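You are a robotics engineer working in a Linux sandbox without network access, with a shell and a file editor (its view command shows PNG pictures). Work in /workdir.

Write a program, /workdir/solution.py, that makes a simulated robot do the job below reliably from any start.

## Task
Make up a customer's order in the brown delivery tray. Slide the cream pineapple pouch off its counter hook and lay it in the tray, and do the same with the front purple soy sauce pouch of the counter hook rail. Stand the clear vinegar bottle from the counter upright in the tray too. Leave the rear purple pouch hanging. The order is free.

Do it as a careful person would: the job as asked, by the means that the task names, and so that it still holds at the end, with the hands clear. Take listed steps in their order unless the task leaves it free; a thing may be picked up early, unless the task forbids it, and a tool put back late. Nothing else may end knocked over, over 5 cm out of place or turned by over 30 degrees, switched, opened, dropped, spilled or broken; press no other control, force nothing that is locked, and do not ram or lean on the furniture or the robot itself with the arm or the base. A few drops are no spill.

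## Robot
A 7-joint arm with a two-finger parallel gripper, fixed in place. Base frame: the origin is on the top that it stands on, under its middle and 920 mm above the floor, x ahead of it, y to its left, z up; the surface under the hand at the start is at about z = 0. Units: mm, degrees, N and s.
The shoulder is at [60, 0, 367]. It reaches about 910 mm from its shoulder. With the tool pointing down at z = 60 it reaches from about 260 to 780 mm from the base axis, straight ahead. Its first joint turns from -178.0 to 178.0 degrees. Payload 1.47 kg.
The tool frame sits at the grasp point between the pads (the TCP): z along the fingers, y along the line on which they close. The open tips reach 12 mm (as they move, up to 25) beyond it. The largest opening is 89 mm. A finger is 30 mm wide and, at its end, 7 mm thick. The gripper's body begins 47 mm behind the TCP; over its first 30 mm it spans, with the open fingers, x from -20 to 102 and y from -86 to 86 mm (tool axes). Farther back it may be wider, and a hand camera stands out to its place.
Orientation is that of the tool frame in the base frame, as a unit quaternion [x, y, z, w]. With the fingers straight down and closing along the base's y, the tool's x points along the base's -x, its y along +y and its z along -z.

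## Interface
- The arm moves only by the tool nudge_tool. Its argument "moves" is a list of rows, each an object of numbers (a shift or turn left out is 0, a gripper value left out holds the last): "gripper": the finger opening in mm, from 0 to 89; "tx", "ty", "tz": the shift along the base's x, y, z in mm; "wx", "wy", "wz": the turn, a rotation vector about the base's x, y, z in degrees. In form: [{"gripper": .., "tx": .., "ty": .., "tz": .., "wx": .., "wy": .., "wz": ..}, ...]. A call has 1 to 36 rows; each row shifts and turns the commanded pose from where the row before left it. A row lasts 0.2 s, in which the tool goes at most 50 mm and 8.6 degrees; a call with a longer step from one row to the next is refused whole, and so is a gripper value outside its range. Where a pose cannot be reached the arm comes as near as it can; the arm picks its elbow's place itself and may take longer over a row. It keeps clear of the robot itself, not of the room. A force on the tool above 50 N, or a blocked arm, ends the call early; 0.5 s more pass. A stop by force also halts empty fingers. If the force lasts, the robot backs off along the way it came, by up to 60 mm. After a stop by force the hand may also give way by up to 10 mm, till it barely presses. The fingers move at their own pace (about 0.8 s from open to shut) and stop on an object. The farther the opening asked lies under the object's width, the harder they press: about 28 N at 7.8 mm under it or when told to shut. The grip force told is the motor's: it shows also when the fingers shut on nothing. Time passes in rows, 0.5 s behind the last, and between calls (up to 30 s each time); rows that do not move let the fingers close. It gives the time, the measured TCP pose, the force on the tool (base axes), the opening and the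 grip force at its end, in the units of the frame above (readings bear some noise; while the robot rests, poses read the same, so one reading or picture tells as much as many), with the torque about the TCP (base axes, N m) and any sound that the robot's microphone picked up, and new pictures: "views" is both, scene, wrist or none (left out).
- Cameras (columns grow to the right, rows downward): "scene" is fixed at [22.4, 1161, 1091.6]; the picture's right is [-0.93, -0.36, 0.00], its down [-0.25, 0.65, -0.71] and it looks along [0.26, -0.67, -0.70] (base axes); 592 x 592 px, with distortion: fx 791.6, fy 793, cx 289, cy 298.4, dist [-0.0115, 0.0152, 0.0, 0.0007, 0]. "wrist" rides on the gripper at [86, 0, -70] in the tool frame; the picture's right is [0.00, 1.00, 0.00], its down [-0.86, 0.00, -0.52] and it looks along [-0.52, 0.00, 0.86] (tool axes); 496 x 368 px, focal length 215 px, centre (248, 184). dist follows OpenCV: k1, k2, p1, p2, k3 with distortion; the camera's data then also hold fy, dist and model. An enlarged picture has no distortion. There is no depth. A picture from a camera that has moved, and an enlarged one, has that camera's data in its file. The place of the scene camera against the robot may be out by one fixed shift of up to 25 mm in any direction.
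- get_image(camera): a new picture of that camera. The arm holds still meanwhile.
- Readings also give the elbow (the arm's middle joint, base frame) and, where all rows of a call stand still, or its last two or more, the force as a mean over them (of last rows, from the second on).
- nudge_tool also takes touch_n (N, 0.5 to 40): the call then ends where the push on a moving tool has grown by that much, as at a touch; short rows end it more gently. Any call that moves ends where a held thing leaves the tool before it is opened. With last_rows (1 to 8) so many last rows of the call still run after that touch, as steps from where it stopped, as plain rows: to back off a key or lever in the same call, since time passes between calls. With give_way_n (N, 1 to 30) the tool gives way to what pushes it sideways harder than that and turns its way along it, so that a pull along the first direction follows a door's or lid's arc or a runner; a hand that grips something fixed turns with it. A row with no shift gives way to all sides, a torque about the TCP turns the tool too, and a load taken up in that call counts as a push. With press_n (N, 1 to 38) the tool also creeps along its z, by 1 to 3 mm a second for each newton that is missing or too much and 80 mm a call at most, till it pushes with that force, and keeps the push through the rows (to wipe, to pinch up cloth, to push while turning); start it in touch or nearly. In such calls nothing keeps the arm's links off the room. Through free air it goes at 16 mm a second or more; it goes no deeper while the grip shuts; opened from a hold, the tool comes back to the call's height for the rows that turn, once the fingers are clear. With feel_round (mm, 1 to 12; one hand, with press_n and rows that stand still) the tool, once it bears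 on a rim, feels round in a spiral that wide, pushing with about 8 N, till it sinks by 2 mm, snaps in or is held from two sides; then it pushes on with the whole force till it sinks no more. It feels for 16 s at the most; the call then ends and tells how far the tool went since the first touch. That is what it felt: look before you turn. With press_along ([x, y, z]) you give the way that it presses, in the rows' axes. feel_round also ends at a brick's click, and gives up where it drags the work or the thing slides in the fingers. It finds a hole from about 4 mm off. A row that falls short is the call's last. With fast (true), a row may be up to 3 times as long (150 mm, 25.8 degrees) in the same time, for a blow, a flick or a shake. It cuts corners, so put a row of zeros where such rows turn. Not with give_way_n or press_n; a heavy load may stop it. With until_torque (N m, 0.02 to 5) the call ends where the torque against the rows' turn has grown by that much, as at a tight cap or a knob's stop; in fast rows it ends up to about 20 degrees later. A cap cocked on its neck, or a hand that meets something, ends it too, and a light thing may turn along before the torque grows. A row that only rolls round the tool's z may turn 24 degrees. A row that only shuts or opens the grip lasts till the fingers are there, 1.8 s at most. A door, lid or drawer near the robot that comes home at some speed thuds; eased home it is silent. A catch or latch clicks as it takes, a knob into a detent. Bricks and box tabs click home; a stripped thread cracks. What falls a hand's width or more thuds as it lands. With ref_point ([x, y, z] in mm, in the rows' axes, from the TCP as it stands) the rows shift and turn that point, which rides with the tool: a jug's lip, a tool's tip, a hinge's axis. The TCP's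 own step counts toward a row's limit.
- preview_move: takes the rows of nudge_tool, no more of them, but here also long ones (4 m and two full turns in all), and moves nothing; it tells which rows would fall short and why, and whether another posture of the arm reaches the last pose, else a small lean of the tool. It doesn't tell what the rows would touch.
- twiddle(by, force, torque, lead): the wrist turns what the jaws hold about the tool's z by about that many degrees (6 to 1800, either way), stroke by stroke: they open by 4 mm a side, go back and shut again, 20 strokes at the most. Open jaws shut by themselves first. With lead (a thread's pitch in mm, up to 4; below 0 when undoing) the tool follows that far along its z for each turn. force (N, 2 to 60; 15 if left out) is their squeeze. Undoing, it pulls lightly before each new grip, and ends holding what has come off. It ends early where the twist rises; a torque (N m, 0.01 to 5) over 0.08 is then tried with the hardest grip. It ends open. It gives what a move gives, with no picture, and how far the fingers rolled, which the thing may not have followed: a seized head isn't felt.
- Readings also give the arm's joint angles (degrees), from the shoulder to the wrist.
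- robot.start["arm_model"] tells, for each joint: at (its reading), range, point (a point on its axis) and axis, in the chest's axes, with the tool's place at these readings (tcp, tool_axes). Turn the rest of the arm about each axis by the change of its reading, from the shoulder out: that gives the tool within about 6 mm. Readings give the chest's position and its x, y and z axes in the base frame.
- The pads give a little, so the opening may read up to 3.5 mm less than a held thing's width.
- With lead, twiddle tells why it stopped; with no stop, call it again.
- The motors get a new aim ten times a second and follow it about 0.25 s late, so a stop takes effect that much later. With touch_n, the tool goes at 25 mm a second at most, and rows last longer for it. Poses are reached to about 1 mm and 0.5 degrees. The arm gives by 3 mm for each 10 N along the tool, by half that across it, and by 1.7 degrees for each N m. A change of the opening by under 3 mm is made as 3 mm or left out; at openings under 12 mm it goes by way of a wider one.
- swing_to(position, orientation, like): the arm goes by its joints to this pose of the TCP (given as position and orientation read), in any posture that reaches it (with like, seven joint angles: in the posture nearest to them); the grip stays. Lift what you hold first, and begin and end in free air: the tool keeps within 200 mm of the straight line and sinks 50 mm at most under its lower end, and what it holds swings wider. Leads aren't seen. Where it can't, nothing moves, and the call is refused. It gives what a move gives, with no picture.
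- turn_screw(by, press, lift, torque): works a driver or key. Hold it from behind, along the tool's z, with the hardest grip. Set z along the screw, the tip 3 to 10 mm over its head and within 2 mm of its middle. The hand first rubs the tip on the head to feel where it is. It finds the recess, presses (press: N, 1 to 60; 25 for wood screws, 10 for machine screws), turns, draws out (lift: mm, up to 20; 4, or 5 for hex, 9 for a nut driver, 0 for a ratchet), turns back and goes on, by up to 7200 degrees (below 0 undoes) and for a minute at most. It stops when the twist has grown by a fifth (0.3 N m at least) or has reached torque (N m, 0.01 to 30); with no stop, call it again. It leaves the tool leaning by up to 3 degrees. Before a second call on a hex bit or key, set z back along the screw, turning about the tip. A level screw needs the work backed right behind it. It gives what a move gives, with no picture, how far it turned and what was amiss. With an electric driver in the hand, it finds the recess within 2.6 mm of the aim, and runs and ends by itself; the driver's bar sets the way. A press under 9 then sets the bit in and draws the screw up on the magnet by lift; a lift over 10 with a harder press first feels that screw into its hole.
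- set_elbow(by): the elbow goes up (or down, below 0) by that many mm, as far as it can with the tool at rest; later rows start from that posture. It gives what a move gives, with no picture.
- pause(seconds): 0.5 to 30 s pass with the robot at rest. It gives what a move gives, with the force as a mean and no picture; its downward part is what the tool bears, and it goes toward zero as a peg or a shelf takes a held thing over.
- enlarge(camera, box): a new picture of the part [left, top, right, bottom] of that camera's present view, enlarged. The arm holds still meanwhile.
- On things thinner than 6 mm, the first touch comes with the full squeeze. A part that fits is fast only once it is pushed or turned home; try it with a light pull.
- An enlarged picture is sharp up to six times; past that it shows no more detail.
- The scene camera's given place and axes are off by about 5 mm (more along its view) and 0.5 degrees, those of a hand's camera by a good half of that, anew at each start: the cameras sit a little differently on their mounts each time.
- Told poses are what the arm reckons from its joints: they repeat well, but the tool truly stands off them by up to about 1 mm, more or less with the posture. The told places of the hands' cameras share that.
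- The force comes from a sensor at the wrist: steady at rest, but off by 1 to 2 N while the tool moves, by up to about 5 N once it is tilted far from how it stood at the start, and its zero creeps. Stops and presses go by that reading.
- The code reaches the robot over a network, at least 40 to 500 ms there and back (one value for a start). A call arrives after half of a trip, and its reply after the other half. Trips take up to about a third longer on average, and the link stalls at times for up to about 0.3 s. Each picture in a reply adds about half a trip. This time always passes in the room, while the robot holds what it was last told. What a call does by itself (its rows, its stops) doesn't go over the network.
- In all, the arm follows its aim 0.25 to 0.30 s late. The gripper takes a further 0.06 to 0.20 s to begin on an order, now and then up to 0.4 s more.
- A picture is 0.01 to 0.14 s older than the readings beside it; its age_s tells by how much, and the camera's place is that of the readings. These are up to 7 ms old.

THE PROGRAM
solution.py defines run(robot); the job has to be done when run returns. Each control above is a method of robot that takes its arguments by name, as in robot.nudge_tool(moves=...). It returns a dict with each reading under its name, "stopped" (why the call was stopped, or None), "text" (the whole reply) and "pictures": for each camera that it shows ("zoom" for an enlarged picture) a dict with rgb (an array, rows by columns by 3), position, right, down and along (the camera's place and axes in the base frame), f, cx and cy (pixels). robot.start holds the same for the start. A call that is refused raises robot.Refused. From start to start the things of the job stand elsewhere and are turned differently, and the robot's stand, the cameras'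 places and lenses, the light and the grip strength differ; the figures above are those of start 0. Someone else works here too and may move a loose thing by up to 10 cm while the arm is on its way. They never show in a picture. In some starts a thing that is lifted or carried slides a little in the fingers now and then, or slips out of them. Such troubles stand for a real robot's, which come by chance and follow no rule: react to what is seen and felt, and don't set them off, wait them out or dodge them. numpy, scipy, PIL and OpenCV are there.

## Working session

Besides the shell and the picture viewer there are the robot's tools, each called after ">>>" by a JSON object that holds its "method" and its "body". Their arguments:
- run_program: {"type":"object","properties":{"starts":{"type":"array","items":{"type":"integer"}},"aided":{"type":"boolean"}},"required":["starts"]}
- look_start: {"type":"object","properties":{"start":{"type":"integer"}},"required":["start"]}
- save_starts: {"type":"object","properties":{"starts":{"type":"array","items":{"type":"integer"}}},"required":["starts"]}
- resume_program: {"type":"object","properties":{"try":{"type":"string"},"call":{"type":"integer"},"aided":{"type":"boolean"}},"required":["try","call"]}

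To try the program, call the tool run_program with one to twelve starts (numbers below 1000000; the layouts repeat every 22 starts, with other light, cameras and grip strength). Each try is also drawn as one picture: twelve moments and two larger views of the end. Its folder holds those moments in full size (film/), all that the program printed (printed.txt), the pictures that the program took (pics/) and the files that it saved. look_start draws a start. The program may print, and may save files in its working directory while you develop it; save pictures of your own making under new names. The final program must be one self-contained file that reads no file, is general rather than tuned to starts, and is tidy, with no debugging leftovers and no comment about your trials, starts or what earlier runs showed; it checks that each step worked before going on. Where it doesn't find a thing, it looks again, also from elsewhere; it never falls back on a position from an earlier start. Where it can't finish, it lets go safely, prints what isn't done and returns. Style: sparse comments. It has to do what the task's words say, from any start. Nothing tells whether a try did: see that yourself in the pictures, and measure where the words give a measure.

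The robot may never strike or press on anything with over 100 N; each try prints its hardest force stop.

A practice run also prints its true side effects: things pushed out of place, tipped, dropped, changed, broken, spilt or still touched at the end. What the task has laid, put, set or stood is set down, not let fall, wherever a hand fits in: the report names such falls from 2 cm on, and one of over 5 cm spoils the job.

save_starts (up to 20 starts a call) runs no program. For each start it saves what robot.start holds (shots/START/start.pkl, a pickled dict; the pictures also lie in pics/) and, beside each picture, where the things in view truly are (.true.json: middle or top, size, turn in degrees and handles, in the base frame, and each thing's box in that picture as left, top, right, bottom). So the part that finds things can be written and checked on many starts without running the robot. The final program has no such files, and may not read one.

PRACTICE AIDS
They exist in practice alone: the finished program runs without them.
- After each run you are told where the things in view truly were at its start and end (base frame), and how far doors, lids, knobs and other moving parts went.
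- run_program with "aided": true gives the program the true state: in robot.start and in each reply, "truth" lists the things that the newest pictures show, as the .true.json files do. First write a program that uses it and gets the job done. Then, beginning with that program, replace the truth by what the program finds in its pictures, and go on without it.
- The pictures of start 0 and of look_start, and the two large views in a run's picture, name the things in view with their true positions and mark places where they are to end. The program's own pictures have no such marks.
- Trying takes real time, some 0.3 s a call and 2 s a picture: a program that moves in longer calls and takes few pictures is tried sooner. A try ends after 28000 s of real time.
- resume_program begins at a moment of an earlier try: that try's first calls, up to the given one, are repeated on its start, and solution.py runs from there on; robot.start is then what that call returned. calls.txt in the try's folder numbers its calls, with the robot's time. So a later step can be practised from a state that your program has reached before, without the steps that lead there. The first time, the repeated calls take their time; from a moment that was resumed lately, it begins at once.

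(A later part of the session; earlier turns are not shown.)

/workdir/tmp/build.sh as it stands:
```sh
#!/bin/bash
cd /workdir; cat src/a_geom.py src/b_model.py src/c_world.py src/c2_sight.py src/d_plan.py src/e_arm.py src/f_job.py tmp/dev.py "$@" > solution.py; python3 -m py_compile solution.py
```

```bash
cd /workdir && cat src/d_plan.py src/e_arm.py
```

```text
# ---------------------------------------------------------------- planning

SHUT, POUCH_OPENING, LOOSE_OPENING, CAP_OPENING, WIDE_OPEN = 0.0, 24.0, 40.0, 60.0, 89.0
CARRY_HEIGHT = 54.0


class Leg:
    """A straight piece of motion: where it ends for each candidate, and what it has to keep clear of."""

    def __init__(self, ends, opening, obstacles, near=(), load=None, margin=4.0):
        self.ends, self.opening, self.margin = np.asarray(ends), opening, margin
        self.obstacles, self.near, self.load = obstacles, near, load


class Batch:
    """Candidate motions; those that can't be reached or would hit something drop out."""

    def __init__(self, model, index, q):
        self.model, self.index, self.q = model, index, q
        self.marks = np.zeros((len(q), 0, 7))
        self.spare, self.ease = np.full(len(q), 30.0), np.full(len(q), 25.0)

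    def keep(self, which):
        for name in ('index', 'q', 'marks', 'spare', 'ease'):
            setattr(self, name, getattr(self, name)[which])

    def mark(self):
        self.marks = np.concatenate([self.marks, self.q[:, None]], 1)
        return self

    def back_to(self, mark):
        self.q = self.marks[:, mark]
        return self

    def run(self, *legs):
        for leg in legs:
            if not len(self.q):
                break
            shift, spin = difference(self.model.tcp(self.q), leg.ends[self.index])
            steps = int(max(np.linalg.norm(shift, axis=1).max() / 35, np.linalg.norm(spin, axis=1).max() / 0.17)) + 1
            for left in range(steps, 0, -1):
                goal = between(self.model.tcp(self.q), leg.ends[self.index], 1 / left)
                q, reached = self.model.solve(goal, self.q, 3)
                reached &= np.abs(q - self.q).max(1) < 0.5
                self.q = q
                spare = self.model.clearance(q, leg.opening, leg.obstacles, leg.load, leg.near) - leg.margin
                self.spare, self.ease = np.minimum(self.spare, spare), np.minimum(self.ease, self.model.comfort(q))
                self.keep(reached & (self.spare > 0) & (self.ease > 3))
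                if not len(self.q):
                    break
        return self

    def ranked(self, costs, q_now, mark):
        """Order of the candidates, counting tight places and the way from the present posture to a mark."""
        way = np.degrees(np.abs(self.marks[:, mark] - q_now)) @ (1, 1, 1, 1, 0.6, 0.6, 0.3)
        return np.argsort(costs[self.index] + 0.03 * way + 120 / (self.spare + 4) + 100 / (self.ease + 2))


def candidates(model, leg):
    """All postures that reach the leg's ends without a collision."""
    hand = hand_balls(leg.opening)
    free = np.flatnonzero(gap(apply(leg.ends, hand[:, :3]), hand[:, 3], [*leg.obstacles, *leg.near]) > leg.margin)
    if not len(free):
        return Batch(model, free, np.zeros((0, 7)))
    index, q = model.postures(leg.ends[free])
    return Batch(model, free[index], q).run(leg)


def route(model, start, goal, opening, obstacles, load=None):
    """Postures that lead from start to goal by straight joint moves clear of the obstacles, or None."""
    rng = np.random.default_rng(0)
    ends = np.array([start, goal])
    at_ends = model.clearance(ends, opening, obstacles, load)
    mixed = np.r_[np.zeros(20), np.ones(20), rng.random(60)][:, None]
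    seeds = start + (goal - start) * mixed
    aims = model.tcp(seeds)
    aims = shifted(aims, rng.normal(0, 70, (100, 3)) + UP * rng.uniform(0, 250, (100, 1)))
    vias = model.solve(aims, seeds, 5)[0]
    nodes = np.vstack([ends, vias[model.clearance(vias, opening, obstacles, load) > 35]])
    length = np.linalg.norm((nodes[:, None] - nodes) * (1, 1, 1, 1, 0.6, 0.6, 0.3), axis=-1) + 0.15
    cleared = set()
    for _ in range(250):
        distance, before = csgraph.dijkstra(length, indices=0, return_predecessors=True)
        if not np.isfinite(distance[1]):
            break
        path = [1]
        while path[0] != 0:
            path.insert(0, before[path[0]])
        for a, b in zip(path, path[1:]):
            if (a, b) in cleared:
                continue
            qs = np.linspace(nodes[a], nodes[b], int(np.abs(nodes[b] - nodes[a]).max() / 0.035) + 2)
            away = np.linalg.norm(model.tcp(qs)[:, None, :3, 3] - model.tcp(ends)[:, :3, 3], axis=-1)
            needed = np.minimum(25, (at_ends - 2 + 0.12 * away).min(1))
            if (model.clearance(qs, opening, obstacles, load) < needed).any():
                length[a, b] = length[b, a] = 0
                break
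            cleared.add((a, b))
        else:
            return nodes[path[1:]]
    return None


def routed(arm, batch, costs, mark, opening, obstacles, load=None, fits=lambda k: True):
    """Yields the best candidates to whose marked posture a way leads from where the arm is: (number, way)."""
    seen = set()
    for k in batch.ranked(costs, arm.q, mark) if len(batch.q) else ():
        if batch.index[k] not in seen and len(seen) < 25:
            seen.add(batch.index[k])
            way = route(arm.model, arm.q, batch.marks[k, mark], opening, obstacles, load) if fits(k) else None
            if way is not None:
                yield batch.index[k], way


def backed(T, distance):
    return shifted(T, -distance * T[..., :3, 2])


def slide_path(world, name, held):
    """Tool poses that lead the pouch's hole along the wire, up its bent end and well clear of the tip."""
    root, bend, tip = apply(world.hooks[name], WIRE)
    T = world.hanging[name]
    out, end = unit(bend - root), tip - bend
    hole = apply(T, POUCHES[name]['hole'])
    run = out * ((bend - hole) @ out)
    stations = ((0.4 * run, 2, 0), (run - 25 * out, 2, 0), (run, 2, 14), (run + end / 2, 3, 24),
                (run + end + 12 * unit(end), 5, 24), (run + end + 50 * unit(end), 14, 10))
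    return [pose(hole + by + lift * UP, turn(np.cross(out, UP), lean)) @ shifted(T, -hole) @ np.linalg.inv(held)
            for by, lift, lean in stations]


def pouch_approach(world, name, held, twist):
    """Tool poses before and at a grip, turned about the finger tips so that the wrist stays away from the rail."""
    T = world.hanging[name]
    square = T @ np.linalg.inv(held)
    tips = apply(square, (0, 0, tip_reach(0)))
    grip = pose(tips, turn(np.cross(square[:3, 2], T[:3, 0]), twist)) @ pose(-tips) @ square
    return shifted(grip, -70 * square[:3, 2]), grip


def pinch(name, side, pitch, offset, flip):
    """A pouch's pose in the tool when the pads hold its flap right next to the hole, or None if they'd miss it."""
    shape = POUCHES[name]
    upright = turn((1, 0, 0), -shape['roll'])
    z = upright @ (0, -side * np.cos(np.radians(pitch)), -np.sin(np.radians(pitch)))
    beside = upright @ (0, side * np.sin(np.radians(pitch)), -np.cos(np.radians(pitch)))
    pad = np.array([a * z + b * beside for a, b in product(range(-38, 0, 4), range(-14, 15, 4))])
    for past in range(8, 69, 4):
        tips = shape['hole'] + offset * beside + past * z
        if (tips + pad)[:, 2].min() < shape['fold'] - 3:
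            break
        if (np.abs(tips + pad) < shape['half']).all(1).mean() > 0.8:
            return np.linalg.inv(pose(tips - tip_reach(0) * z, axes(z, np.array([flip, 0, 0]))))
    return None


def sagged(name, held):
    """Off its hook the pouch turns in the pinch, by `sag` degrees for each mm that the pads are beside the hole."""
    shape = POUCHES[name]
    pads = apply(np.linalg.inv(held), (0, 0, 8))
    lever = (turn((1, 0, 0), shape['roll']) @ (pads - shape['hole']))[1]
    return held @ pose(pads, turn((1, 0, 0), shape['sag'] * lever)) @ pose(-pads)


def askew(held):
    """Degrees between the fingers and the length of the pouch that they hold."""
    return np.degrees(np.arccos(min(1, -held[2, 2])))


def plan_pouch_grip(arm, world, name):
    """Yields pinches on a hanging pouch's top: (way, grip, the poses that slide it off, its pose in the tool)."""
    options, costs = [], []
    for side, pitch, offset, flip in product((-1, 1), range(20, 126, 7), (27, 33), (-1, 1)):
        held = pinch(name, side, pitch, offset, flip)
        for twist in (0, 8, 16, 24, 32) if held is not None else ():
            options.append((held, twist))
            costs.append(0.35 * twist + 0.5 * max(askew(held), 20) + 0.5 * offset - 6 * held[0, 2])
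    befores, grips = np.swapaxes([pouch_approach(world, name, *option) for option in options], 0, 1)
    slides = np.array([slide_path(world, name, held) for held, _ in options])
    rest, near = world.obstacles(name, 'rear'), world.thing('rear')
    batch = candidates(arm.model, Leg(grips, POUCH_OPENING, rest, near)).mark()
    batch.run(Leg(befores, POUCH_OPENING, rest, near)).mark().run(Leg(grips, POUCH_OPENING, rest, near))
    batch.run(*(Leg(slides[:, k], 2, rest, near, margin=0) for k in range(slides.shape[1])))
    for i, way in routed(arm, batch, np.array(costs), 1, POUCH_OPENING, world.obstacles()):
        yield way, grips[i], slides[i], sagged(name, options[i][0])


def drape(name, held, flat, slope, roll):
    """Tool poses that set a hanging pouch's foot down and then lay it over into the pose `flat`.

    Its top flap ends at `slope`, with the hand's side raised by `roll`. The pouch is bent only across its width
    and never pushed together: twisted or buckled, the flap can catch on a finger.
    """
    tool = flat @ np.linalg.inv(held)
    along = flat[:3, 2]
    hinge = np.cross(along, UP)
    body = POUCHES[name]['half'][2] + POUCHES[name]['fold']
    foot = flat[:3, 3] * (1, 1, 0) + TRAY_FLOOR * UP - (POUCHES[name]['half'][2] + 12) * along
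    fold = apply(flat, POUCHES[name]['fold'] * UP)
    raising = -roll if tool[:3, 2] @ hinge > 0 else roll
    poses = []
    for lean, bend, rise, pull, share in ((90, 90, 45, 0, 0), (90, 90, 5, 0, 0), (68, 60 + slope / 3, 4, 0, 0),
                                          (45, 30 + slope / 1.5, 5, 2, 0), (24, slope, 7, 4, 0.5), (0, slope, 14, 8, 1)):
        at = foot + turn(hinge, lean) @ along * body + (rise + 0.8 * roll * share) * UP + pull * along
        poses.append(pose(at, turn(along, -raising * share) @ turn(hinge, bend)) @ pose(-fold) @ tool)
    return poses


def withdrawal(T, flat):
    """Where the opened fingers are off the flap, after a low pull that lets it fall outward; then well clear."""
    pull = 24 * flat[..., :3, 2] - 70 * T[..., :3, 2]
    pull[..., 2] = np.maximum(pull[..., 2] - 22, 6)
    return shifted(T, pull), shifted(T, pull + 70 * UP)


def tray_places(world, name):
    """Poses for a pouch that lies in the tray, and how little each is wanted."""
    thick, wide, high = POUCHES[name]['half']
    turns = [turn(UP, yaw) @ turn((0, 1, 0), 90 * face) for yaw, face in product(range(0, 360, 15), (-1, 1))]
    flats = world.tray @ np.array([pose((x, y, TRAY_FLOOR + thick), R)
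                                   for x, y, R in product(range(-45, 46, 15), range(-165, 166, 15), turns)])
    corners = corners_of((0,), (-wide, wide), (-high, high))
    flats = flats[world.in_tray(apply(flats, corners)).min(1) > 4]
    # The foot may land beside its place, as the pouch swings in the pinch; the limp top may touch a wall.
    needed = np.vstack([corners_of((0,), (-wide - 22, wide + 22), (-high - 4,)), corners_of((0,), (-wide, wide), (high - 15,))])
    points = apply(flats, pouch_balls(name, np.eye(4))[:, :3])
    to_bottle = gap(points, thick, world.thing('bottle'))
    to_pouch = gap(points[:, :, None], thick, [b for other in POUCHES if other != name for b in world.thing(other)])
    room = np.min([world.in_tray(apply(flats, needed)).min(1), to_bottle, np.maximum(to_pouch.min(1), 0) + 8], 0)
    wish = 300 / np.clip(room + 10, 5, 40) + 150 * (to_pouch < 0).mean(1)
    if not all(world.delivered(other) for other in POUCHES if other != name):
        lengthwise = apply(np.linalg.inv(world.tray) @ flats, corners)[..., 1]
        free = [TRAY_HALF[1] + lengthwise.min(1), TRAY_HALF[1] - lengthwise.max(1)]
        if world.delivered('bottle'):
            free[int(apply(np.linalg.inv(world.tray), world.bottle[:3, 3])[1] > 0)] -= 130
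        wish += 0.25 * np.maximum(0, 250 - np.maximum(*free))
    return flats[to_bottle > 12], wish[to_bottle > 12]


def plan_lay(arm, world, name, held):
    """Yields ways to lay a pouch that is at `held` in the tool: (way, tool poses, the pouch's last pose)."""
    flats, wish = tray_places(world, name)
    order = np.argsort(wish + np.random.default_rng(0).uniform(0, 8, len(wish)))
    everything = world.obstacles(name)
    for best in np.split(order[:5000], (300, 800, 1500, 2500, 3700)):
        options = list(product(best, ((55, 0), (70, 0), (88, 0), (88, 12), (88, 22))))
        if not options:
            break
        paths = np.array([drape(name, held, flats[k], *shape) for k, shape in options])
        costs = np.array([wish[k] + 0.15 * slope + 0.8 * roll for k, (slope, roll) in options])
        legs = [Leg(paths[:, k], 2, everything) for k in range(paths.shape[1])]
        leaving = withdrawal(paths[:, -1], flats[[k for k, _ in options]])
        batch = candidates(arm.model, Leg(paths[:, -1], POUCH_OPENING, everything)).run(*legs[-2::-1]).mark()
        batch.run(*legs[1:], *(Leg(ends, POUCH_OPENING, everything) for ends in leaving))
        for i, way in routed(arm, batch, costs, 0, 2, everything, pouch_balls(name, held)):
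            yield way, paths[i], flats[options[i][0]]


def plan_lowering(arm, obstacles):
    """The lowest pose straight under the tool, down to the height of a lying pouch's flap, that the arm can take."""
    ends = shifted(np.array([arm.pose] * 12), np.linspace(min(0, 55 - arm.pose[2, 3]), 0, 12)[:, None] * UP)
    batch = Batch(arm.model, np.arange(len(ends)), np.tile(arm.q, (len(ends), 1))).run(Leg(ends, 2, obstacles, margin=0))
    return ends[batch.index.min(initial=len(ends) - 1)]


def plan_carry(model, world, held, q):
    """Low, level ways for the bottle into the tray as lists of tool poses, the best first."""
    start = model.tcp(q)
    foot = start @ held
    load, everything = bottle_balls(held), world.obstacles('bottle')
    spots = apply(world.tray, [(x, y, TRAY_FLOOR) for x, y in product((-55, 0, 55), range(-172, 173, 43))])
    others = [b for name in POUCHES for b in world.thing(name)]
    spots = spots[gap(spots[:, None] + 12 * UP, BOTTLE_RADIUS + 12, others) > 0]
    wish = -0.06 * np.linalg.norm((spots - model.point[0])[:, :2], axis=1) + 0.08 * spots @ world.rail[:3, 0]
    spots, wish = spots[np.argsort(wish)[:5]], np.sort(wish)[:5]
    pulls = [np.zeros(3)] + [-d * world.rail[:3, :3] @ heading(a) for d in (120, 240) for a in (-50, 0, 50)]
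    paths, costs = [], []
    for (spot, cost), pull, lift, yaw in product(zip(spots, wish), pulls, (12, CARRY_HEIGHT), range(-120, 121, 30)):
        def carried(position, height, angle):
            return pose((*position[:2], height), turn(UP, angle) @ foot[:3, :3]) @ np.linalg.inv(held)

        via = foot[:3, 3] + pull
        paths.append([carried(foot[:3, 3], max(lift, foot[2, 3]), 0), carried(via, lift, 0), carried(via, CARRY_HEIGHT, 0),
                      carried(spot, CARRY_HEIGHT, yaw), carried(spot, TRAY_FLOOR + 8, yaw)])
        length = np.linalg.norm(pull) + np.linalg.norm(spot - via)
        costs.append(cost + 0.01 * length + 0.02 * abs(yaw) + 3 * (lift < CARRY_HEIGHT))
    if not paths:
        return []
    paths, costs = np.array(paths), np.array(costs)
    batch = Batch(model, np.arange(len(paths)), np.tile(q, (len(paths), 1))).mark()
    batch.run(Leg(paths[:, 0], CAP_WIDTH, everything),
              *(Leg(paths[:, k], CAP_WIDTH, everything, load=load) for k in range(1, 5)))
    batch.run(Leg(backed(paths[:, 4], 70), CAP_OPENING, everything))
    return list(paths[batch.index[batch.ranked(costs, q, 0)[:8]]])


def cap_grip(foot, R):
    level = np.hypot(*R[:2, 2])
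    return pose(foot + (CAP_MIDDLE + 3 * level) * UP - (9 - 4 * level) * R[:, 2], R)


def plan_bottle_grip(arm, world):
    """Yields grips on the cap, as steep as there is room for, from which the bottle can be carried: (way, grip)."""
    grips, costs = [], []
    for pitch, yaw, flip in product((90, 75, 60, 45, 30, 15), range(0, 360, 15), (-1, 1)):
        z = heading(yaw) * np.cos(np.radians(pitch)) - UP * np.sin(np.radians(pitch))
        grips.append(cap_grip(world.bottle[:3, 3], axes(z, flip * heading(yaw + 90))))
        costs.append(0.08 * (90 - pitch))
    grips, costs = np.array(grips), np.array(costs)
    rest = world.obstacles('bottle')
    batch = candidates(arm.model, Leg(grips, CAP_OPENING, rest, margin=7)).mark()
    batch.run(Leg(backed(grips, 70), CAP_OPENING, rest, margin=7)).mark().back_to(0)
    batch.run(Leg(shifted(grips, 15 * UP), CAP_WIDTH, rest, margin=7))

    def can_carry(k):
        return plan_carry(arm.model, world, np.linalg.inv(grips[batch.index[k]]) @ world.bottle, batch.marks[k, 0])

    for i, way in routed(arm, batch, costs, 1, CAP_OPENING, world.obstacles(), fits=can_carry):
        yield way, grips[i]


def viewpoints(world, target, distance, *angles):
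    """Places at these (azimuth from the rail's front, elevation) about the target."""
    return [target + distance * world.rail[:3, :3] @ turn(UP, -a) @ turn((0, 1, 0), e) @ (-1, 0, 0) for a, e in angles]


def plan_look(arm, obstacles, target, eyes, right):
    """Yields ways to where the hand camera sees the target above the fingers, from the first eyes in reach."""
    poses, costs = [], []
    for (rank, eye), roll in product(enumerate(eyes), range(0, 360, 20)):
        along = unit(target - eye)
        R = axes(along, turn(along, roll) @ (0.01, 0, 1)) @ turn((1, 0, 0), -14)
        poses.append(pose(eye, R) @ np.linalg.inv(CAMERA_IN_TOOL))
        costs.append(4 * rank - 40 * R[:, 0] @ right)
    batch = candidates(arm.model, Leg(poses, arm.width, obstacles, margin=30)).mark()
    for _, way in routed(arm, batch, np.array(costs), 0, arm.width, obstacles):
        yield way


# ---------------------------------------------------------------- moving

def rows_between(A, B, step, spin_step):
    shift, spin = difference(A, B)
    spin = np.degrees(spin)
    n = int(max(np.linalg.norm(shift) / step, np.linalg.norm(spin) / spin_step)) + 1
    return [dict(zip(('tx', 'ty', 'tz', 'wx', 'wy', 'wz'), (np.r_[shift, spin] / n).tolist()))] * n


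class Arm:
    def __init__(self, robot):
        self.robot, self.model, self.reading = robot, Model(robot.start), robot.start
        self.trail = []

    @property
    def pose(self):
        return pose(self.reading['position'], Rotation.from_quat(self.reading['orientation']).as_matrix())

    @property
    def q(self):
        return np.radians(self.reading['joint angles'])

    @property
    def width(self):
        return self.reading['grip_width']

    @property
    def gripping(self):
        return self.reading['grip_force'] > 4 and self.width > 0.7

    def rows(self, poses, step, spin_step):
        return [row for A, B in zip([self.pose, *poses], poses) for row in rows_between(A, B, step, spin_step)]

    def reaches(self, *poses):
        text = self.robot.preview_move(moves=self.rows(poses, 1000, 170))['text']
        if 'fall short' in text: note('PREVIEW', text[:300])  # DEV
        return 'fall short' not in text

    def attempt(self, *poses, step=30.0, spin_step=6.0, **options):
        """Straight moves through the poses. Returns why the arm didn't get there, or None."""
        rows = self.rows(poses, step, spin_step)
        for k in range(0, len(rows), 36):
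            self.reading = self.robot.nudge_tool(moves=rows[k:k + 36], **options)
            log(self, 'move')  # DEV
            if self.reading['stopped']:
                return self.reading['stopped']
        shift, spin = difference(self.pose, poses[-1])
        return 'out of reach' if np.linalg.norm(shift) > 12 or np.linalg.norm(spin) > 0.12 else None

    def move(self, *poses, **options):
        why = self.attempt(*poses, **options)
        if why:
            raise Trouble(f'the arm stopped: {why}')

    def carry(self, *poses, **options):
        """Moves pose by pose with something in the fingers, and keeps the way back."""
        for T in poses:
            self.trail.append(self.pose)
            self.move(T, **options)
            if not self.gripping:
                raise Trouble('it slipped out of the fingers')

    def take_back(self):
        """Returns what the fingers hold to where they gripped it."""
        if self.gripping and self.trail:
            self.attempt(*self.trail[::-1], step=5, touch_n=10)

    def let_go(self, opening):
        self.grip(opening)
        self.attempt(backed(self.pose, 70), step=10, touch_n=12)

    def wiggle(self, obstacles):
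        """Rolls the hand both ways, as far as there is room."""
        qs = self.q + np.radians(np.arange(-25, 26, 5))[:, None] * np.eye(7)[6]
        free = (self.model.clearance(qs, self.width, obstacles) > 2) & (np.abs(qs[:, 6]) < self.model.limits[6, 1] - 0.15)
        if free.any():
            self.move(*self.model.tcp(qs[free][[0, -1]]), self.pose, spin_step=8)

    def grip(self, opening, wait=0.0):
        self.trail = []
        self.reading = self.robot.nudge_tool(moves=[{'gripper': float(opening)}])
        if wait:
            self.reading = self.robot.pause(seconds=wait)
        log(self, f'grip {opening}')  # DEV

    def swing(self, way):
        """Joint moves through the postures, in hops short enough to stay on the checked line."""
        for goal in way:
            start = self.q
            hops = int(np.abs((goal - start) * (1, 1, 1, 1, 0.7, 0.7, 0.3)).max() / 0.6) + 1
            for q in np.linspace(start, goal, hops + 1)[1:]:
                T = self.model.tcp(q)
                try:
                    self.reading = self.robot.swing_to(position=T[:3, 3].tolist(), like=np.degrees(q).tolist(),
                                                       orientation=Rotation.from_matrix(T[:3, :3]).as_quat().tolist())
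                except self.robot.Refused:
                    note('REFUSED')  # DEV
                    self.move(*self.model.tcp(np.linspace(self.q, q, 5)[1:]))
                log(self, f'swing dq {np.degrees(np.abs(self.q - q).max()):.1f}')  # DEV
                if self.reading['stopped']:
                    raise Trouble(f'the arm stopped: {self.reading["stopped"]}')
```

```bash
cd /workdir && cat src/f_job.py tmp/dev.py
```

```text
# ---------------------------------------------------------------- the job

ORDER = {'bottle': 'vinegar bottle', 'soy': 'front soy sauce pouch', 'pineapple': 'pineapple pouch'}
OVERVIEWS = [(0, 66), (20, 66), (-20, 66), (0, 56)]
MOST_TRIES = 4


class Job:
    def __init__(self, robot):
        self.robot, self.arm, self.world = robot, Arm(robot), World()
        self.gain, self.mount, self.scene_error = None, np.eye(4), np.eye(4)
        self.tries, self.unhooked, self.unseen = Counter(), set(), {*ORDER, 'rear'}
        self.rear_out = None

    # Looking

    def hand_view(self):
        picture = self.robot.get_image(camera='wrist')['pictures']['wrist']
        view = View(picture, self.gain)
        view.camera = view.camera @ self.mount
        keep(picture, view)  # DEV
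        return view

    def scene_view(self):
        view = View(self.robot.get_image(camera='scene')['pictures']['scene'])
        view.camera = self.scene_error @ view.camera
        return view

    def aim(self, target, distance, *angles, right=np.zeros(3)):
        """Points the hand camera at the target from the first (azimuth, elevation) that is in reach."""
        eyes = viewpoints(self.world, target, distance, *angles)
        for way in plan_look(self.arm, self.world.obstacles(), target, eyes, right):
            return self.arm.swing(way)
        raise Trouble('there is no place to look from')

    def look(self, target, distance, *angles):
        self.aim(target, distance, *angles)
        return self.hand_view()

    def overview(self, angles):
        self.aim(apply(self.world.rail, (-225, 0, 60)), 620, *angles, right=self.world.rail[:3, 1])
        self.arm.grip(WIDE_OPEN)
        view = self.hand_view()
        if self.gain is None:
            self.gain, self.mount = view.gain, mount_error([view, View(self.robot.start['pictures']['wrist'])])
            view.camera = view.camera @ self.mount
        return view

    def glances(self):
        yield View(self.robot.start['pictures']['scene'])
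        for _ in range(2):
            here = self.arm.pose
            self.arm.attempt(shifted(here, 90 * UP - 0.12 * here[:3, 3] * (1, 1, 0)), touch_n=10)
            yield self.scene_view()
            yield self.hand_view()

    def find_counter(self):
        """The tray and the rail, roughly."""
        for view in self.glances():
            tray, tray_mark = find_tray(view)
            rail, rail_mark = find_rail(view, tray)
            note('coarse', round(rail_mark, 2), round(tray_mark, 2))  # DEV
            if rail_mark > SEEN['distant_rail'] and tray_mark > SEEN['tray']:
                self.world.rail, self.world.tray = rail, tray
                return
        raise Trouble("the hook rail and the tray can't be seen")

    def inspect(self):
        """Finds everything anew from above the counter, from further places as long as something doesn't show."""
        world = self.world
        self.unseen = {*ORDER, 'rear'}
        for k in range(len(OVERVIEWS)):
            view = self.overview(OVERVIEWS[k:] + OVERVIEWS[:k])
            (rail, rail_mark), (tray, tray_mark) = fit_rail(view, world.rail), fit_tray(view, world.tray, 130)
            note('fine', round(rail_mark, 2), round(tray_mark, 2), self.mount[:3, 3])  # DEV
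            if rail_mark < SEEN['rail'] or tray_mark < SEEN['tray']:
                continue
            ends = corners_of((0,), (-POST, POST), (0,))
            badly_aimed = np.abs(apply(rail, ends) - apply(world.rail, ends)).max() > 90
            world.rail, world.tray = world.rail if world.hooks else rail, tray
            if badly_aimed:
                continue
            self.scene_error = tray @ np.linalg.inv(fit_tray(self.scene_view(), tray, 70)[0]) @ self.scene_error
            self.unseen = {name for name in (*ORDER, 'rear') if name in self.unseen and not self.locate(view, name)}
            tell(world)  # DEV
            if not self.unseen:
                return
            note('UNSEEN', self.unseen)  # DEV

    def locate(self, view, name):
        """Updates a thing's place from an overview; tells whether the thing shows."""
        world = self.world
        middle = world.rail @ pose((-310, 0, 0))
        if name == 'bottle':
            stays = world.bottle is not None and find_cap(view, CAP_MIDDLE, world.bottle[:3, 3], 20) is not None
            return stays or self.find_bottle(view, middle[:3, 3], 700)
        if name == 'rear':
            return 'soy' in world.hooks and fit_pouch(view, world.hooks['soy'], 'soy')[1]
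        if self.tries[name]:
            flat, mark = find_lying(view, name, middle, (190, POST + 40))
            note('lying', name, round(mark, 2), flat[:3, 3], None if name not in world.lying else flat[:3, 3] - world.lying[name][:3, 3])  # DEV
            if mark > SEEN['lying']:
                self.off_hook(name)
                world.lying[name] = flat
                return True
        if name in self.unhooked:
            return False
        hook = world.hooks[name] if name in world.hooks else find_hook(view, world.rail, name)
        out, shows = (0, False) if hook is None else fit_pouch(view, hook, name)
        if shows:
            self.hang(name, hook, out)
        return shows

    def hang(self, name, hook, out):
        self.world.hooks[name], self.world.hanging[name] = hook, hook @ on_hook(name, out)
        if name == 'soy':
            self.world.rear = hook @ on_hook(name, out - POUCH_PITCH if self.rear_out is None else self.rear_out)

    def off_hook(self, name):
        self.unhooked.add(name)
        self.world.hanging.pop(name, None)

    def find_bottle(self, view, near, reach):
        cap = find_cap(view, CAP_MIDDLE, near, reach)
        if cap is not None:
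            self.world.bottle = pose(cap * (1, 1, 0))
        return cap is not None

    def cap_offset(self):
        """How far across its view the hand camera sees the cap from where it should be; None if it isn't there."""
        view, cap = self.hand_view(), apply(self.world.bottle, CAP_MIDDLE * UP)
        pattern, across = cap_pattern(view, cap), view.camera[:3, :2].T
        by, mark = search(lambda by: contrast(pattern, pose(cap + by @ across)), (0, 0), (14, 14))
        note('cap offset', by, round(mark, 2))  # DEV
        return by @ across if mark > 0.28 and np.linalg.norm(by) < 10 else None

    def tray_moved(self):
        view, tray = self.scene_view(), self.world.tray
        seen, mark = fit_tray(view, tray, 120)
        shift, spin = difference(tray, seen)
        moved = (np.linalg.norm(shift) + TRAY_HALF[1] * np.linalg.norm(spin) > 14
                 and mark > refine(tray_pattern(view, tray, 3, 7), tray, (5, 5, 1))[1] + 0.1)
        note('tray check', shift, round(np.degrees(spin[2]), 1), round(mark, 2), moved)  # DEV
        if moved:
            self.world.tray = seen
        return moved

    def measure_pouch(self, name):
        """The hook from its front, and the pouch's place along it from the side."""
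        world = self.world
        hook = world.hooks[name]
        hole = apply(world.hanging[name], POUCHES[name]['hole'])
        out = apply(np.linalg.inv(hook), hole) @ OUTWARD - WIRE[0] @ OUTWARD
        target = hole - 35 * hook[:3, 0] - 30 * UP
        side = -1 if name == 'soy' else 1
        fronts = [(0, 60), (0, 48), (0, 72), (-15, 60), (15, 60)]
        sides = [(side * 52, 38), (side * 52, 50), (side * 40, 38), (-side * 45, 45)]
        k = self.tries[name] - 1
        front = fit_hook(self.look(target, 270, *fronts[k:], *fronts[:k]), hook, out, (6, 14, 3))
        view = self.look(target, 270, *sides[k:], *sides[:k])
        beside = fit_hook(view, hook, out, (6, 14, 3))
        if front is None or beside is None:
            raise Trouble("its hook can't be seen")
        out, shows = fit_pouch(view, beside, name)
        out += (beside[:3, 3] - front[:3, 3]) @ front[:3, :3] @ OUTWARD
        if not shows or name == 'soy' and self.rear_out is not None and out < self.rear_out + POUCH_PITCH / 2:
            raise Trouble("it doesn't show on its hook")
        if name == 'soy' and self.rear_out is None:
            self.rear_out = out - POUCH_PITCH
        self.hang(name, front, out)
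        tell(world)  # DEV

    def untried(self, plans, name):
        """The plans, with those that earlier tries began with put last."""
        earlier = list(islice(plans, self.tries[name] - 1))
        yield from plans
        yield from earlier

    # The bottle

    def approach_bottle(self):
        """Brings the open fingers before the cap; returns the grip."""
        arm, world = self.arm, self.world
        arm.grip(CAP_OPENING)
        for _ in range(3):
            cap = apply(world.bottle, CAP_MIDDLE * UP)
            if not self.find_bottle(self.look(cap, 300, (0, 48), (40, 48), (-40, 48), (0, 35)), cap, 160):
                raise Trouble("it isn't where it was")
            tell(world)  # DEV
            for way, grip in self.untried(plan_bottle_grip(arm, world), 'bottle'):
                arm.swing(way)
                if arm.reaches(grip, shifted(grip, 15 * UP)):
                    break
            else:
                raise Trouble('there is no free way to it')
            offset = self.cap_offset()
            if offset is not None:
                world.bottle = shifted(world.bottle, offset * (1, 1, 0))
                return shifted(grip, offset * (1, 1, 0))
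            note('BOTTLE MOVED')  # DEV
        raise Trouble("it doesn't stay put")

    def carry_bottle(self):
        arm, world = self.arm, self.world
        if not arm.gripping or abs(arm.width - CAP_WIDTH) > 4:
            raise Trouble('the fingers missed its cap')
        held = np.linalg.inv(arm.pose) @ world.bottle
        self.tray_moved()
        for _ in range(3):
            path = next((p for p in plan_carry(arm.model, world, held, arm.q) if arm.reaches(*p)), None)
            if path is None:
                raise Trouble('there is no free way to carry it')
            arm.carry(path[0], step=10)
            arm.carry(*path[1:-1], step=20, spin_step=4)
            if not self.tray_moved():
                break
        arm.trail.append(arm.pose)
        touched = (arm.attempt(shifted(path[-1], 12 * UP), step=5, touch_n=4)
                   or arm.attempt(shifted(path[-1], -16 * UP), step=1.5, touch_n=3))
        foot = (arm.pose @ held)[:3, 3]
        note('foot', foot)  # DEV
        if not touched or not arm.gripping or foot[2] > TRAY_FLOOR + 16:
            raise Trouble("it didn't come to stand on the tray's floor")
        world.bottle = pose((foot[0], foot[1], TRAY_FLOOR))

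    def place_bottle(self):
        arm = self.arm
        grip = self.approach_bottle()
        try:
            arm.move(grip, step=10, touch_n=8)
            arm.grip(SHUT, wait=0.6)
            self.carry_bottle()
        except Trouble:
            arm.take_back()
            raise
        finally:
            arm.let_go(CAP_OPENING)

    # The pouches

    def unhook(self, name):
        """Slides the pouch off its hook; returns its pose in the tool."""
        arm, world = self.arm, self.world
        arm.grip(POUCH_OPENING)
        self.measure_pouch(name)
        for way, grip, slide, held in self.untried(plan_pouch_grip(arm, world, name), name):
            arm.swing(way)
            if arm.reaches(grip, *slide):
                break
        else:
            raise Trouble('there is no free way to it')
        try:
            arm.move(grip, step=10, touch_n=10)
            arm.grip(SHUT, wait=1.0)
            snap(self.robot, grip[:3, 3], 100)  # DEV
            if not arm.gripping:
                raise Trouble('the fingers missed it')
            arm.carry(*slide, step=4, touch_n=10)
        except Trouble:
            arm.take_back()
            arm.let_go(POUCH_OPENING)
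            raise
        self.off_hook(name)
        return held

    def lay(self, name, held):
        arm, world = self.arm, self.world
        self.tray_moved()
        for _ in range(3):
            for way, path, flat in plan_lay(arm, world, name, held):
                arm.swing(way)
                if not arm.gripping:
                    raise Trouble('it slipped out of the fingers')
                if arm.reaches(*path[1:], *withdrawal(path[-1], flat)):
                    break
            else:
                raise Trouble('there is no free way to lay it')
            if not self.tray_moved():
                break
        note('flat', flat[:3, 3], azimuth(flat[:3, 2]), flat[2, 0])  # DEV
        arm.move(*path[1:], step=12)
        snap(self.robot, flat[:3, 3], 150)  # DEV
        world.lying[name] = flat
        self.release(name, path[-1])

    def release(self, name, T):
        """Leaves the laid pouch. A flap that clings to a pad is felt by shutting the fingers, and wiggled off."""
        arm = self.arm
        clear, away = withdrawal(T, self.world.lying[name])
        arm.grip(POUCH_OPENING)
        for _ in range(4):
            arm.move(clear, step=45)  # briskly, or the pad drags the pouch along
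            self.hand_view(); FLATS.append((len(KEPT)-1,name,self.world.lying[name],self.world.tray)); pickle.dump(FLATS,open('flats.pkl','wb'))  # DEV
            arm.grip(SHUT)
            if not arm.gripping:
                arm.grip(POUCH_OPENING)
                return arm.move(away, step=15)
            note('CLING')  # DEV
            arm.move(backed(T, 15), step=10)
            arm.grip(LOOSE_OPENING)
            arm.wiggle(self.world.obstacles(name))
            arm.grip(POUCH_OPENING)
        raise Trouble('it clings to the fingers')

    def place_pouch(self, name):
        arm = self.arm
        held = self.unhook(name)
        try:
            self.lay(name, held)
        except Trouble:
            if arm.gripping:
                arm.attempt(plan_lowering(arm, self.world.obstacles(name)), step=6, touch_n=6)
            arm.let_go(POUCH_OPENING)
            raise

    # The whole order

    def next_thing(self):
        return next((name for name in ORDER if name not in self.unseen | self.unhooked
                     and self.tries[name] < MOST_TRIES and not self.world.delivered(name)), None)

    def work(self):
        self.find_counter()
        self.inspect()
        for name in iter(self.next_thing, None):
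            self.tries[name] += 1
            try:
                if name == 'bottle':
                    self.place_bottle()
                else:
                    self.place_pouch(name)
            except Trouble as trouble:
                print(f'The {ORDER[name]}: {trouble}.')
                note('TROUBLE', name, trouble)  # DEV
                self.robot.get_image(camera='scene'); self.robot.get_image(camera='wrist')  # DEV
            self.inspect()

    def report(self):
        faults = [f"the {label} isn't seen in the tray" for name, label in ORDER.items()
                  if name in self.unseen or not self.world.delivered(name)]
        if 'rear' in self.unseen:
            faults.append("the rear soy sauce pouch isn't seen on its hook")
        print(f"Not done: {'; '.join(faults)}." if faults else 'The order is made up.')


def run(robot):
    job = Job(robot)
    try:
        job.work()
    except (Trouble, robot.Refused) as trouble:
        print(f'Stopped: {trouble}.')
    job.report()


np.set_printoptions(precision=1,suppress=True,linewidth=170)
LOG=open('log.txt','w')
def note(*a):
    print(*a,file=LOG,flush=True)
def log(arm,what):
    r=arm.reading
    extra=[l for l in r['text'].split('\n') if l.split(':')[0] not in ('time','position','orientation','ft_force','moment','grip_width','grip_force','joint angles','elbow','chest position','chest axes') and not l.startswith('joints allow') and not l.startswith('mean force')]
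    extra=' | '.join(extra)[:400].split('; the commanded')[0]
    note(f"  {r['time']:.1f} {what} p{np.round(r['position']).astype(int).tolist()} F{r['ft_force']} w{r['grip_width']}/{r['grip_force']:.0f} q{np.round(r['joint angles']).astype(int).tolist()}".replace(', ',','),extra)
def dproj(c,P):
    d=np.asarray(P,float)-c['position']; z=d@c['along']
    return np.stack([c['cx']+c['f']*(d@c['right'])/z,c['cy']+c.get('fy',c['f'])*(d@c['down'])/z],-1)
def snap(robot,P,r,cam='scene'):
    c=robot.start['pictures']['scene'] if cam=='scene' else robot.get_image(camera='wrist')['pictures']['wrist']
    u=dproj(c,P); h=c['f']*r/((np.asarray(P)-c['position'])@c['along']); H,W=c['rgb'].shape[:2]
    u=np.clip(u,h,(W-h,H-h))
    rep=robot.enlarge(camera=cam,box=[float(v) for v in (u[0]-h,u[1]-h,u[0]+h,u[1]+h)])
    if 'truth' in rep: note('    truth',[(t['name'][:3],[int(v) for v in t['centre']],t.get('tilt')) for t in rep['truth'] if 'centre' in t and t['name'][:3] in ('soy','pin','vin')])
    return rep
import pickle
KEPT=[]
def keep(picture,view):
    KEPT.append((picture,view.camera,view.gain)); note('   view',len(KEPT)-1)
    pickle.dump(KEPT,open('views.pkl','wb'))
def tell(w):
    note('  world rail',w.rail[:2,3],round(azimuth(w.rail[:3,0]),1),'tray',w.tray[:2,3],round(azimuth(w.tray[:3,0]),1),'bottle',None if w.bottle is None else w.bottle[:2,3],
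         {n:(h[:2,3],round(azimuth(h[:3,0]),1)) for n,h in w.hooks.items()},{n:h[:3,3] for n,h in w.hanging.items()})
FLATS=[]
```

```bash
cd /workdir && tmp/build.sh && grep -c "x_rel" solution.py; tail -5 solution.py | cut -c1-150; cat tmp/sum.py | head -40
```

```text
0
    pickle.dump(KEPT,open('views.pkl','wb'))
def tell(w):
    note('  world rail',w.rail[:2,3],round(azimuth(w.rail[:3,0]),1),'tray',w.tray[:2,3],round(azimuth(w.tray[:3,0]),1),'bottle',None if w.bottle is No
         {n:(h[:2,3],round(azimuth(h[:3,0]),1)) for n,h in w.hooks.items()},{n:h[:3,3] for n,h in w.hanging.items()})
FLATS=[]
import sys,glob,re
for d in sorted(glob.glob(f'/workdir/runs/{sys.argv[1]}_start*'),key=lambda d:int(d.split('start')[1])):
    L=open(d+'/log.txt').read().split('\n'); out=[]
    for l in L:
        if re.search(r'TROUBLE|MOVED|REFUSED|PREVIEW|stand|True|CLING|RETRY|LOST',l): out.append(l.strip()[:170])
        elif re.search(r'\] \S',l.split(' q[')[-1]) and ' q[' in l: out.append(re.sub(r' q\[.*?\]','',l.strip())[:200])
    W=[float(m.group(1)) for l in L for m in [re.search(r' w([\d.]+)/(\d+)',l)] if m and int(m.group(2))>8]
    W=[w for i,w in enumerate(W) if i==0 or abs(w-W[i-1])>0.35]
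    print(d.split('/')[-1],'w',W,*['\n     '+o for o in out if 'touch' not in o or len(sys.argv)>2], open(d+'/printed.txt').read().strip())
```

>>> {"method": "run_program", "body": {"starts": [311,312,313,314,315,316,317,318,319,320,321,322]}}

```text
start 311: the program ran to its end; ended at 213 s after 109 calls; force stops 0; side effects: none; picture: runs/055_start311/film.png
truly, at the start (base frame, mm): soy sauce pouch middle [508.0, 597.0, 194.0], turned -89.0 degrees; delivery tray top [240.0, 320.0, 4.0], turned 0.0 degrees; pineapple pouch middle [544.0, 290.0, 216.0], turned -89.0 degrees; vinegar bottle middle [489.0, -132.0, 94.0], turned 163.0 degrees; bottle cap middle [489.0, -132.0, 183.0], turned 162.0 degrees; third counter hook middle [486.0, 290.0, 294.0], turned -90.0 degrees; spare hook middle [237.0, -76.0, 9.0], turned 36.0 degrees; spare hook middle [246.0, -168.0, 9.0], turned 40.0 degrees
truly, at the end (base frame, mm): soy sauce pouch middle [243.0, 430.0, 13.0]; delivery tray top [240.0, 320.0, 4.0], turned 0.0 degrees; pineapple pouch middle [255.0, 276.0, 11.0]; vinegar bottle middle [188.0, 495.0, 98.0], turned 163.0 degrees; bottle cap middle [188.0, 495.0, 187.0], turned 163.0 degrees; third counter hook middle [486.0, 290.0, 295.0], turned -90.0 degrees
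truly, parts that move: shop scale tare button slides from 0 (shut) to 2 (open) mm: -0 at the start, -0 to -0 on the way, -0 at the end
The order is made up.

start 312: the program ran to its end; ended at 207 s after 112 calls; force stops 0; side effects: none; picture: runs/055_start312/film.png
truly, at the start (base frame, mm): soy sauce pouch middle [53.0, 558.0, 194.0], turned 1.0 degrees; delivery tray top [330.0, 290.0, 4.0], turned 90.0 degrees; pineapple pouch middle [360.0, 594.0, 216.0], turned 1.0 degrees; vinegar bottle middle [730.0, 460.0, 94.0], turned 2.0 degrees; third counter hook middle [360.0, 536.0, 294.0], turned 0.0 degrees; first counter hook middle [60.0, 536.0, 294.0], turned 0.0 degrees; delivery tray middle [330.0, 290.0, 20.0], turned 90.0 degrees; soy sauce pouch middle [53.0, 593.0, 192.0], turned 2.0 degrees; coconut milk pouch middle [0.0, 275.0, 9.0], turned 6.0 degrees
truly, at the end (base frame, mm): soy sauce pouch middle [385.0, 281.0, 14.0]; delivery tray top [330.0, 290.0, 4.0], turned 90.0 degrees; pineapple pouch middle [226.0, 305.0, 11.0]; vinegar bottle middle [506.0, 232.0, 98.0], turned 62.0 degrees; bottle cap middle [506.0, 232.0, 187.0], turned 62.0 degrees; third counter hook middle [362.0, 536.0, 295.0], turned 0.0 degrees
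The order is made up.

start 313: the program ran to its end; ended at 167 s after 105 calls; force stops 0; side effects: none; picture: runs/055_start313/film.png
truly, at the start (base frame, mm): soy sauce pouch middle [508.0, 597.0, 194.0], turned -89.0 degrees; delivery tray top [240.0, 320.0, 4.0], turned 0.0 degrees; pineapple pouch middle [544.0, 290.0, 216.0], turned -89.0 degrees; vinegar bottle middle [539.0, 121.0, 94.0], turned 124.0 degrees; first counter hook middle [486.0, 590.0, 294.0], turned -90.0 degrees; third counter hook middle [486.0, 290.0, 294.0], turned -90.0 degrees; delivery tray middle [240.0, 320.0, 20.0], turned 0.0 degrees; soy sauce pouch middle [543.0, 597.0, 192.0], turned -88.0 degrees; coconut milk pouch middle [225.0, 650.0, 9.0], turned -84.0 degrees
truly, at the end (base frame, mm): soy sauce pouch middle [248.0, 421.0, 13.0]; delivery tray top [240.0, 320.0, 4.0], turned 0.0 degrees; pineapple pouch middle [261.0, 216.0, 11.0]; vinegar bottle middle [185.0, 490.0, 98.0], turned 124.0 degrees; bottle cap middle [185.0, 490.0, 187.0], turned 124.0 degrees; third counter hook middle [486.0, 290.0, 295.0], turned -90.0 degrees
The order is made up.

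start 314: the program ran to its end; ended at 272 s after 140 calls; force stops 0; side effects: none; picture: runs/055_start314/film.png
truly, at the start (base frame, mm): soy sauce pouch middle [508.0, 697.0, 194.0], turned -89.0 degrees; delivery tray top [240.0, 420.0, 4.0], turned 0.0 degrees; pineapple pouch middle [544.0, 390.0, 216.0], turned -89.0 degrees; vinegar bottle middle [493.0, 117.0, 94.0], turned 86.0 degrees; third counter hook middle [486.0, 390.0, 294.0], turned -90.0 degrees; first counter hook middle [486.0, 690.0, 294.0], turned -90.0 degrees
truly, at the end (base frame, mm): soy sauce pouch middle [249.0, 517.0, 13.0]; delivery tray top [240.0, 420.0, 4.0], turned 0.0 degrees; pineapple pouch middle [262.0, 397.0, 12.0]; vinegar bottle middle [186.0, 595.0, 98.0], turned 85.0 degrees; bottle cap middle [186.0, 595.0, 187.0], turned 85.0 degrees; third counter hook middle [486.0, 390.0, 295.0], turned -90.0 degrees
The vinegar bottle: it didn't come to stand on the tray's floor.
The order is made up.

start 315: the program ran to its end; ended at 182 s after 113 calls; force stops 0; side effects: none; picture: runs/055_start315/film.png
truly, at the start (base frame, mm): soy sauce pouch middle [508.0, 697.0, 194.0], turned -89.0 degrees; delivery tray top [240.0, 420.0, 4.0], turned 0.0 degrees; pineapple pouch middle [544.0, 390.0, 216.0], turned -89.0 degrees; vinegar bottle middle [428.0, 59.0, 94.0], turned 141.0 degrees; bottle cap middle [428.0, 59.0, 183.0], turned 141.0 degrees; third counter hook middle [486.0, 390.0, 294.0], turned -90.0 degrees; spare hook middle [237.0, 24.0, 9.0], turned 36.0 degrees; peanut bag middle [199.0, 100.0, 10.0], turned -92.0 degrees; spare hook middle [246.0, -68.0, 9.0], turned 40.0 degrees
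truly, at the end (base frame, mm): soy sauce pouch middle [250.0, 492.0, 13.0]; delivery tray top [240.0, 420.0, 4.0], turned 0.0 degrees; pineapple pouch middle [251.0, 325.0, 11.0]; vinegar bottle middle [184.0, 592.0, 98.0], turned 141.0 degrees; bottle cap middle [184.0, 592.0, 187.0], turned 141.0 degrees; third counter hook middle [486.0, 390.0, 295.0], turned -90.0 degrees
The order is made up.

start 316: the program ran to its end; ended at 176 s after 108 calls; force stops 0; side effects: none; picture: runs/055_start316/film.png
truly, at the start (base frame, mm): soy sauce pouch middle [508.0, 597.0, 194.0], turned -89.0 degrees; delivery tray top [240.0, 320.0, 4.0], turned 0.0 degrees; pineapple pouch middle [544.0, 290.0, 216.0], turned -89.0 degrees; vinegar bottle middle [499.0, 11.0, 94.0], turned 76.0 degrees; third counter hook middle [486.0, 290.0, 294.0], turned -90.0 degrees; first counter hook middle [486.0, 590.0, 294.0], turned -90.0 degrees; soy sauce pouch middle [543.0, 597.0, 192.0], turned -88.0 degrees; delivery tray middle [240.0, 320.0, 20.0], turned 0.0 degrees; bottle cap middle [499.0, 11.0, 183.0], turned 76.0 degrees
truly, at the end (base frame, mm): soy sauce pouch middle [248.0, 407.0, 13.0]; delivery tray top [240.0, 320.0, 4.0], turned 0.0 degrees; pineapple pouch middle [248.0, 233.0, 11.0]; vinegar bottle middle [184.0, 495.0, 98.0], turned 76.0 degrees; bottle cap middle [184.0, 495.0, 187.0], turned 76.0 degrees; third counter hook middle [486.0, 290.0, 295.0], turned -90.0 degrees
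The order is made up.

start 317: the program ran to its end; ended at 175 s after 110 calls; force stops 0; side effects: none; picture: runs/055_start317/film.png
truly, at the start (base frame, mm): soy sauce pouch middle [508.0, 697.0, 194.0], turned -89.0 degrees; delivery tray top [240.0, 420.0, 4.0], turned 0.0 degrees; pineapple pouch middle [544.0, 390.0, 216.0], turned -89.0 degrees; vinegar bottle middle [336.0, 111.0, 94.0], turned -84.0 degrees; delivery tray middle [240.0, 420.0, 20.0], turned 0.0 degrees; bottle cap middle [336.0, 111.0, 183.0], turned -84.0 degrees; third counter hook middle [486.0, 390.0, 294.0], turned -90.0 degrees
truly, at the end (base frame, mm): soy sauce pouch middle [278.0, 453.0, 13.0]; delivery tray top [240.0, 420.0, 4.0], turned 0.0 degrees; pineapple pouch middle [245.0, 321.0, 11.0]; vinegar bottle middle [189.0, 590.0, 98.0], turned -83.0 degrees; bottle cap middle [189.0, 590.0, 187.0], turned -83.0 degrees; third counter hook middle [486.0, 390.0, 295.0], turned -90.0 degrees
The order is made up.

start 318: the program ran to its end; ended at 32 s after 20 calls; force stops 0; side effects: none; picture: runs/055_start318/film.png
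truly, at the start (base frame, mm): soy sauce pouch middle [508.0, 597.0, 194.0], turned -89.0 degrees; delivery tray top [240.0, 320.0, 4.0], turned 0.0 degrees; pineapple pouch middle [544.0, 290.0, 216.0], turned -89.0 degrees; vinegar bottle middle [604.0, 95.0, 94.0], turned 170.0 degrees; third counter hook middle [486.0, 290.0, 294.0], turned -90.0 degrees; delivery tray middle [240.0, 320.0, 20.0], turned 0.0 degrees; first counter hook middle [486.0, 590.0, 294.0], turned -90.0 degrees; coconut milk pouch middle [225.0, 650.0, 9.0], turned -84.0 degrees
truly, at the end (base frame, mm): soy sauce pouch middle [508.0, 597.0, 194.0], turned -89.0 degrees; delivery tray top [240.0, 320.0, 4.0], turned 0.0 degrees; pineapple pouch middle [544.0, 290.0, 216.0], turned -89.0 degrees; vinegar bottle middle [604.0, 95.0, 94.0], turned 170.0 degrees
Not done: the vinegar bottle isn't seen in the tray; the front soy sauce pouch isn't seen in the tray; the pineapple pouch isn't seen in the tray; the rear soy sauce pouch isn't seen on its hook.

start 319: the program ran to its end; ended at 177 s after 110 calls; force stops 0; side effects: none; picture: runs/055_start319/film.png
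truly, at the start (base frame, mm): soy sauce pouch middle [508.0, 697.0, 194.0], turned -89.0 degrees; delivery tray top [240.0, 420.0, 4.0], turned 0.0 degrees; pineapple pouch middle [544.0, 390.0, 216.0], turned -89.0 degrees; vinegar bottle middle [449.0, 315.0, 94.0], turned -31.0 degrees; delivery tray middle [240.0, 420.0, 20.0], turned 0.0 degrees; bottle cap middle [449.0, 315.0, 183.0], turned -31.0 degrees; third counter hook middle [486.0, 390.0, 294.0], turned -90.0 degrees
truly, at the end (base frame, mm): soy sauce pouch middle [237.0, 495.0, 13.0]; delivery tray top [240.0, 420.0, 4.0], turned 0.0 degrees; pineapple pouch middle [226.0, 339.0, 11.0]; vinegar bottle middle [184.0, 593.0, 98.0], turned 0.0 degrees; bottle cap middle [184.0, 593.0, 187.0], turned 0.0 degrees; third counter hook middle [486.0, 390.0, 295.0], turned -90.0 degrees
The order is made up.

start 320: the program ran to its end; ended at 194 s after 107 calls; force stops 0; side effects: none; picture: runs/055_start320/film.png
truly, at the start (base frame, mm): soy sauce pouch middle [508.0, 697.0, 194.0], turned -89.0 degrees; delivery tray top [240.0, 420.0, 4.0], turned 0.0 degrees; pineapple pouch middle [544.0, 390.0, 216.0], turned -89.0 degrees; vinegar bottle middle [494.0, 135.0, 94.0], turned -86.0 degrees; bottle cap middle [494.0, 135.0, 183.0], turned -86.0 degrees; third counter hook middle [486.0, 390.0, 294.0], turned -90.0 degrees; spare hook middle [237.0, 24.0, 9.0], turned 36.0 degrees; peanut bag middle [199.0, 100.0, 10.0], turned -92.0 degrees; delivery tray middle [240.0, 420.0, 20.0], turned 0.0 degrees
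truly, at the end (base frame, mm): soy sauce pouch middle [243.0, 490.0, 13.0]; delivery tray top [240.0, 420.0, 4.0], turned 0.0 degrees; pineapple pouch middle [232.0, 347.0, 11.0]; vinegar bottle middle [183.0, 594.0, 98.0], turned -88.0 degrees; bottle cap middle [183.0, 594.0, 187.0], turned -88.0 degrees; third counter hook middle [486.0, 390.0, 295.0], turned -90.0 degrees
The order is made up.

start 321: the program ran to its end; ended at 197 s after 110 calls; force stops 0; side effects: none; picture: runs/055_start321/film.png
truly, at the start (base frame, mm): soy sauce pouch middle [781.0, 64.0, 194.0], turned -134.0 degrees; delivery tray top [396.0, 57.0, 4.0], turned -45.0 degrees; pineapple pouch middle [590.0, -179.0, 216.0], turned -134.0 degrees; vinegar bottle middle [221.0, -407.0, 94.0], turned -12.0 degrees; third counter hook middle [549.0, -139.0, 294.0], turned -135.0 degrees; bottle cap middle [221.0, -407.0, 183.0], turned -12.0 degrees
truly, at the end (base frame, mm): soy sauce pouch middle [426.0, 82.0, 13.0]; delivery tray top [396.0, 57.0, 4.0], turned -45.0 degrees; pineapple pouch middle [330.0, -37.0, 11.0]; vinegar bottle middle [483.0, 217.0, 98.0], turned 78.0 degrees; bottle cap middle [483.0, 217.0, 187.0], turned 78.0 degrees; third counter hook middle [548.0, -140.0, 295.0], turned -135.0 degrees
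truly, parts that move: shop scale tare button slides from 0 (shut) to 2 (open) mm: -0 at the start, -0 to -0 on the way, -0 at the end
The order is made up.

start 322: the program ran to its end; ended at 210 s after 110 calls; force stops 0; side effects: none; picture: runs/055_start322/film.png
truly, at the start (base frame, mm): soy sauce pouch middle [508.0, 697.0, 194.0], turned -89.0 degrees; delivery tray top [240.0, 420.0, 4.0], turned 0.0 degrees; pineapple pouch middle [544.0, 390.0, 216.0], turned -89.0 degrees; vinegar bottle middle [452.0, 128.0, 94.0], turned -116.0 degrees; third counter hook middle [486.0, 390.0, 294.0], turned -90.0 degrees; bottle cap middle [452.0, 128.0, 183.0], turned -116.0 degrees
truly, at the end (base frame, mm): soy sauce pouch middle [243.0, 496.0, 13.0]; delivery tray top [240.0, 420.0, 4.0], turned 0.0 degrees; pineapple pouch middle [223.0, 344.0, 11.0]; vinegar bottle middle [187.0, 592.0, 98.0], turned -116.0 degrees; bottle cap middle [187.0, 592.0, 187.0], turned -116.0 degrees; third counter hook middle [486.0, 386.0, 295.0], turned -90.0 degrees
The order is made up.
```

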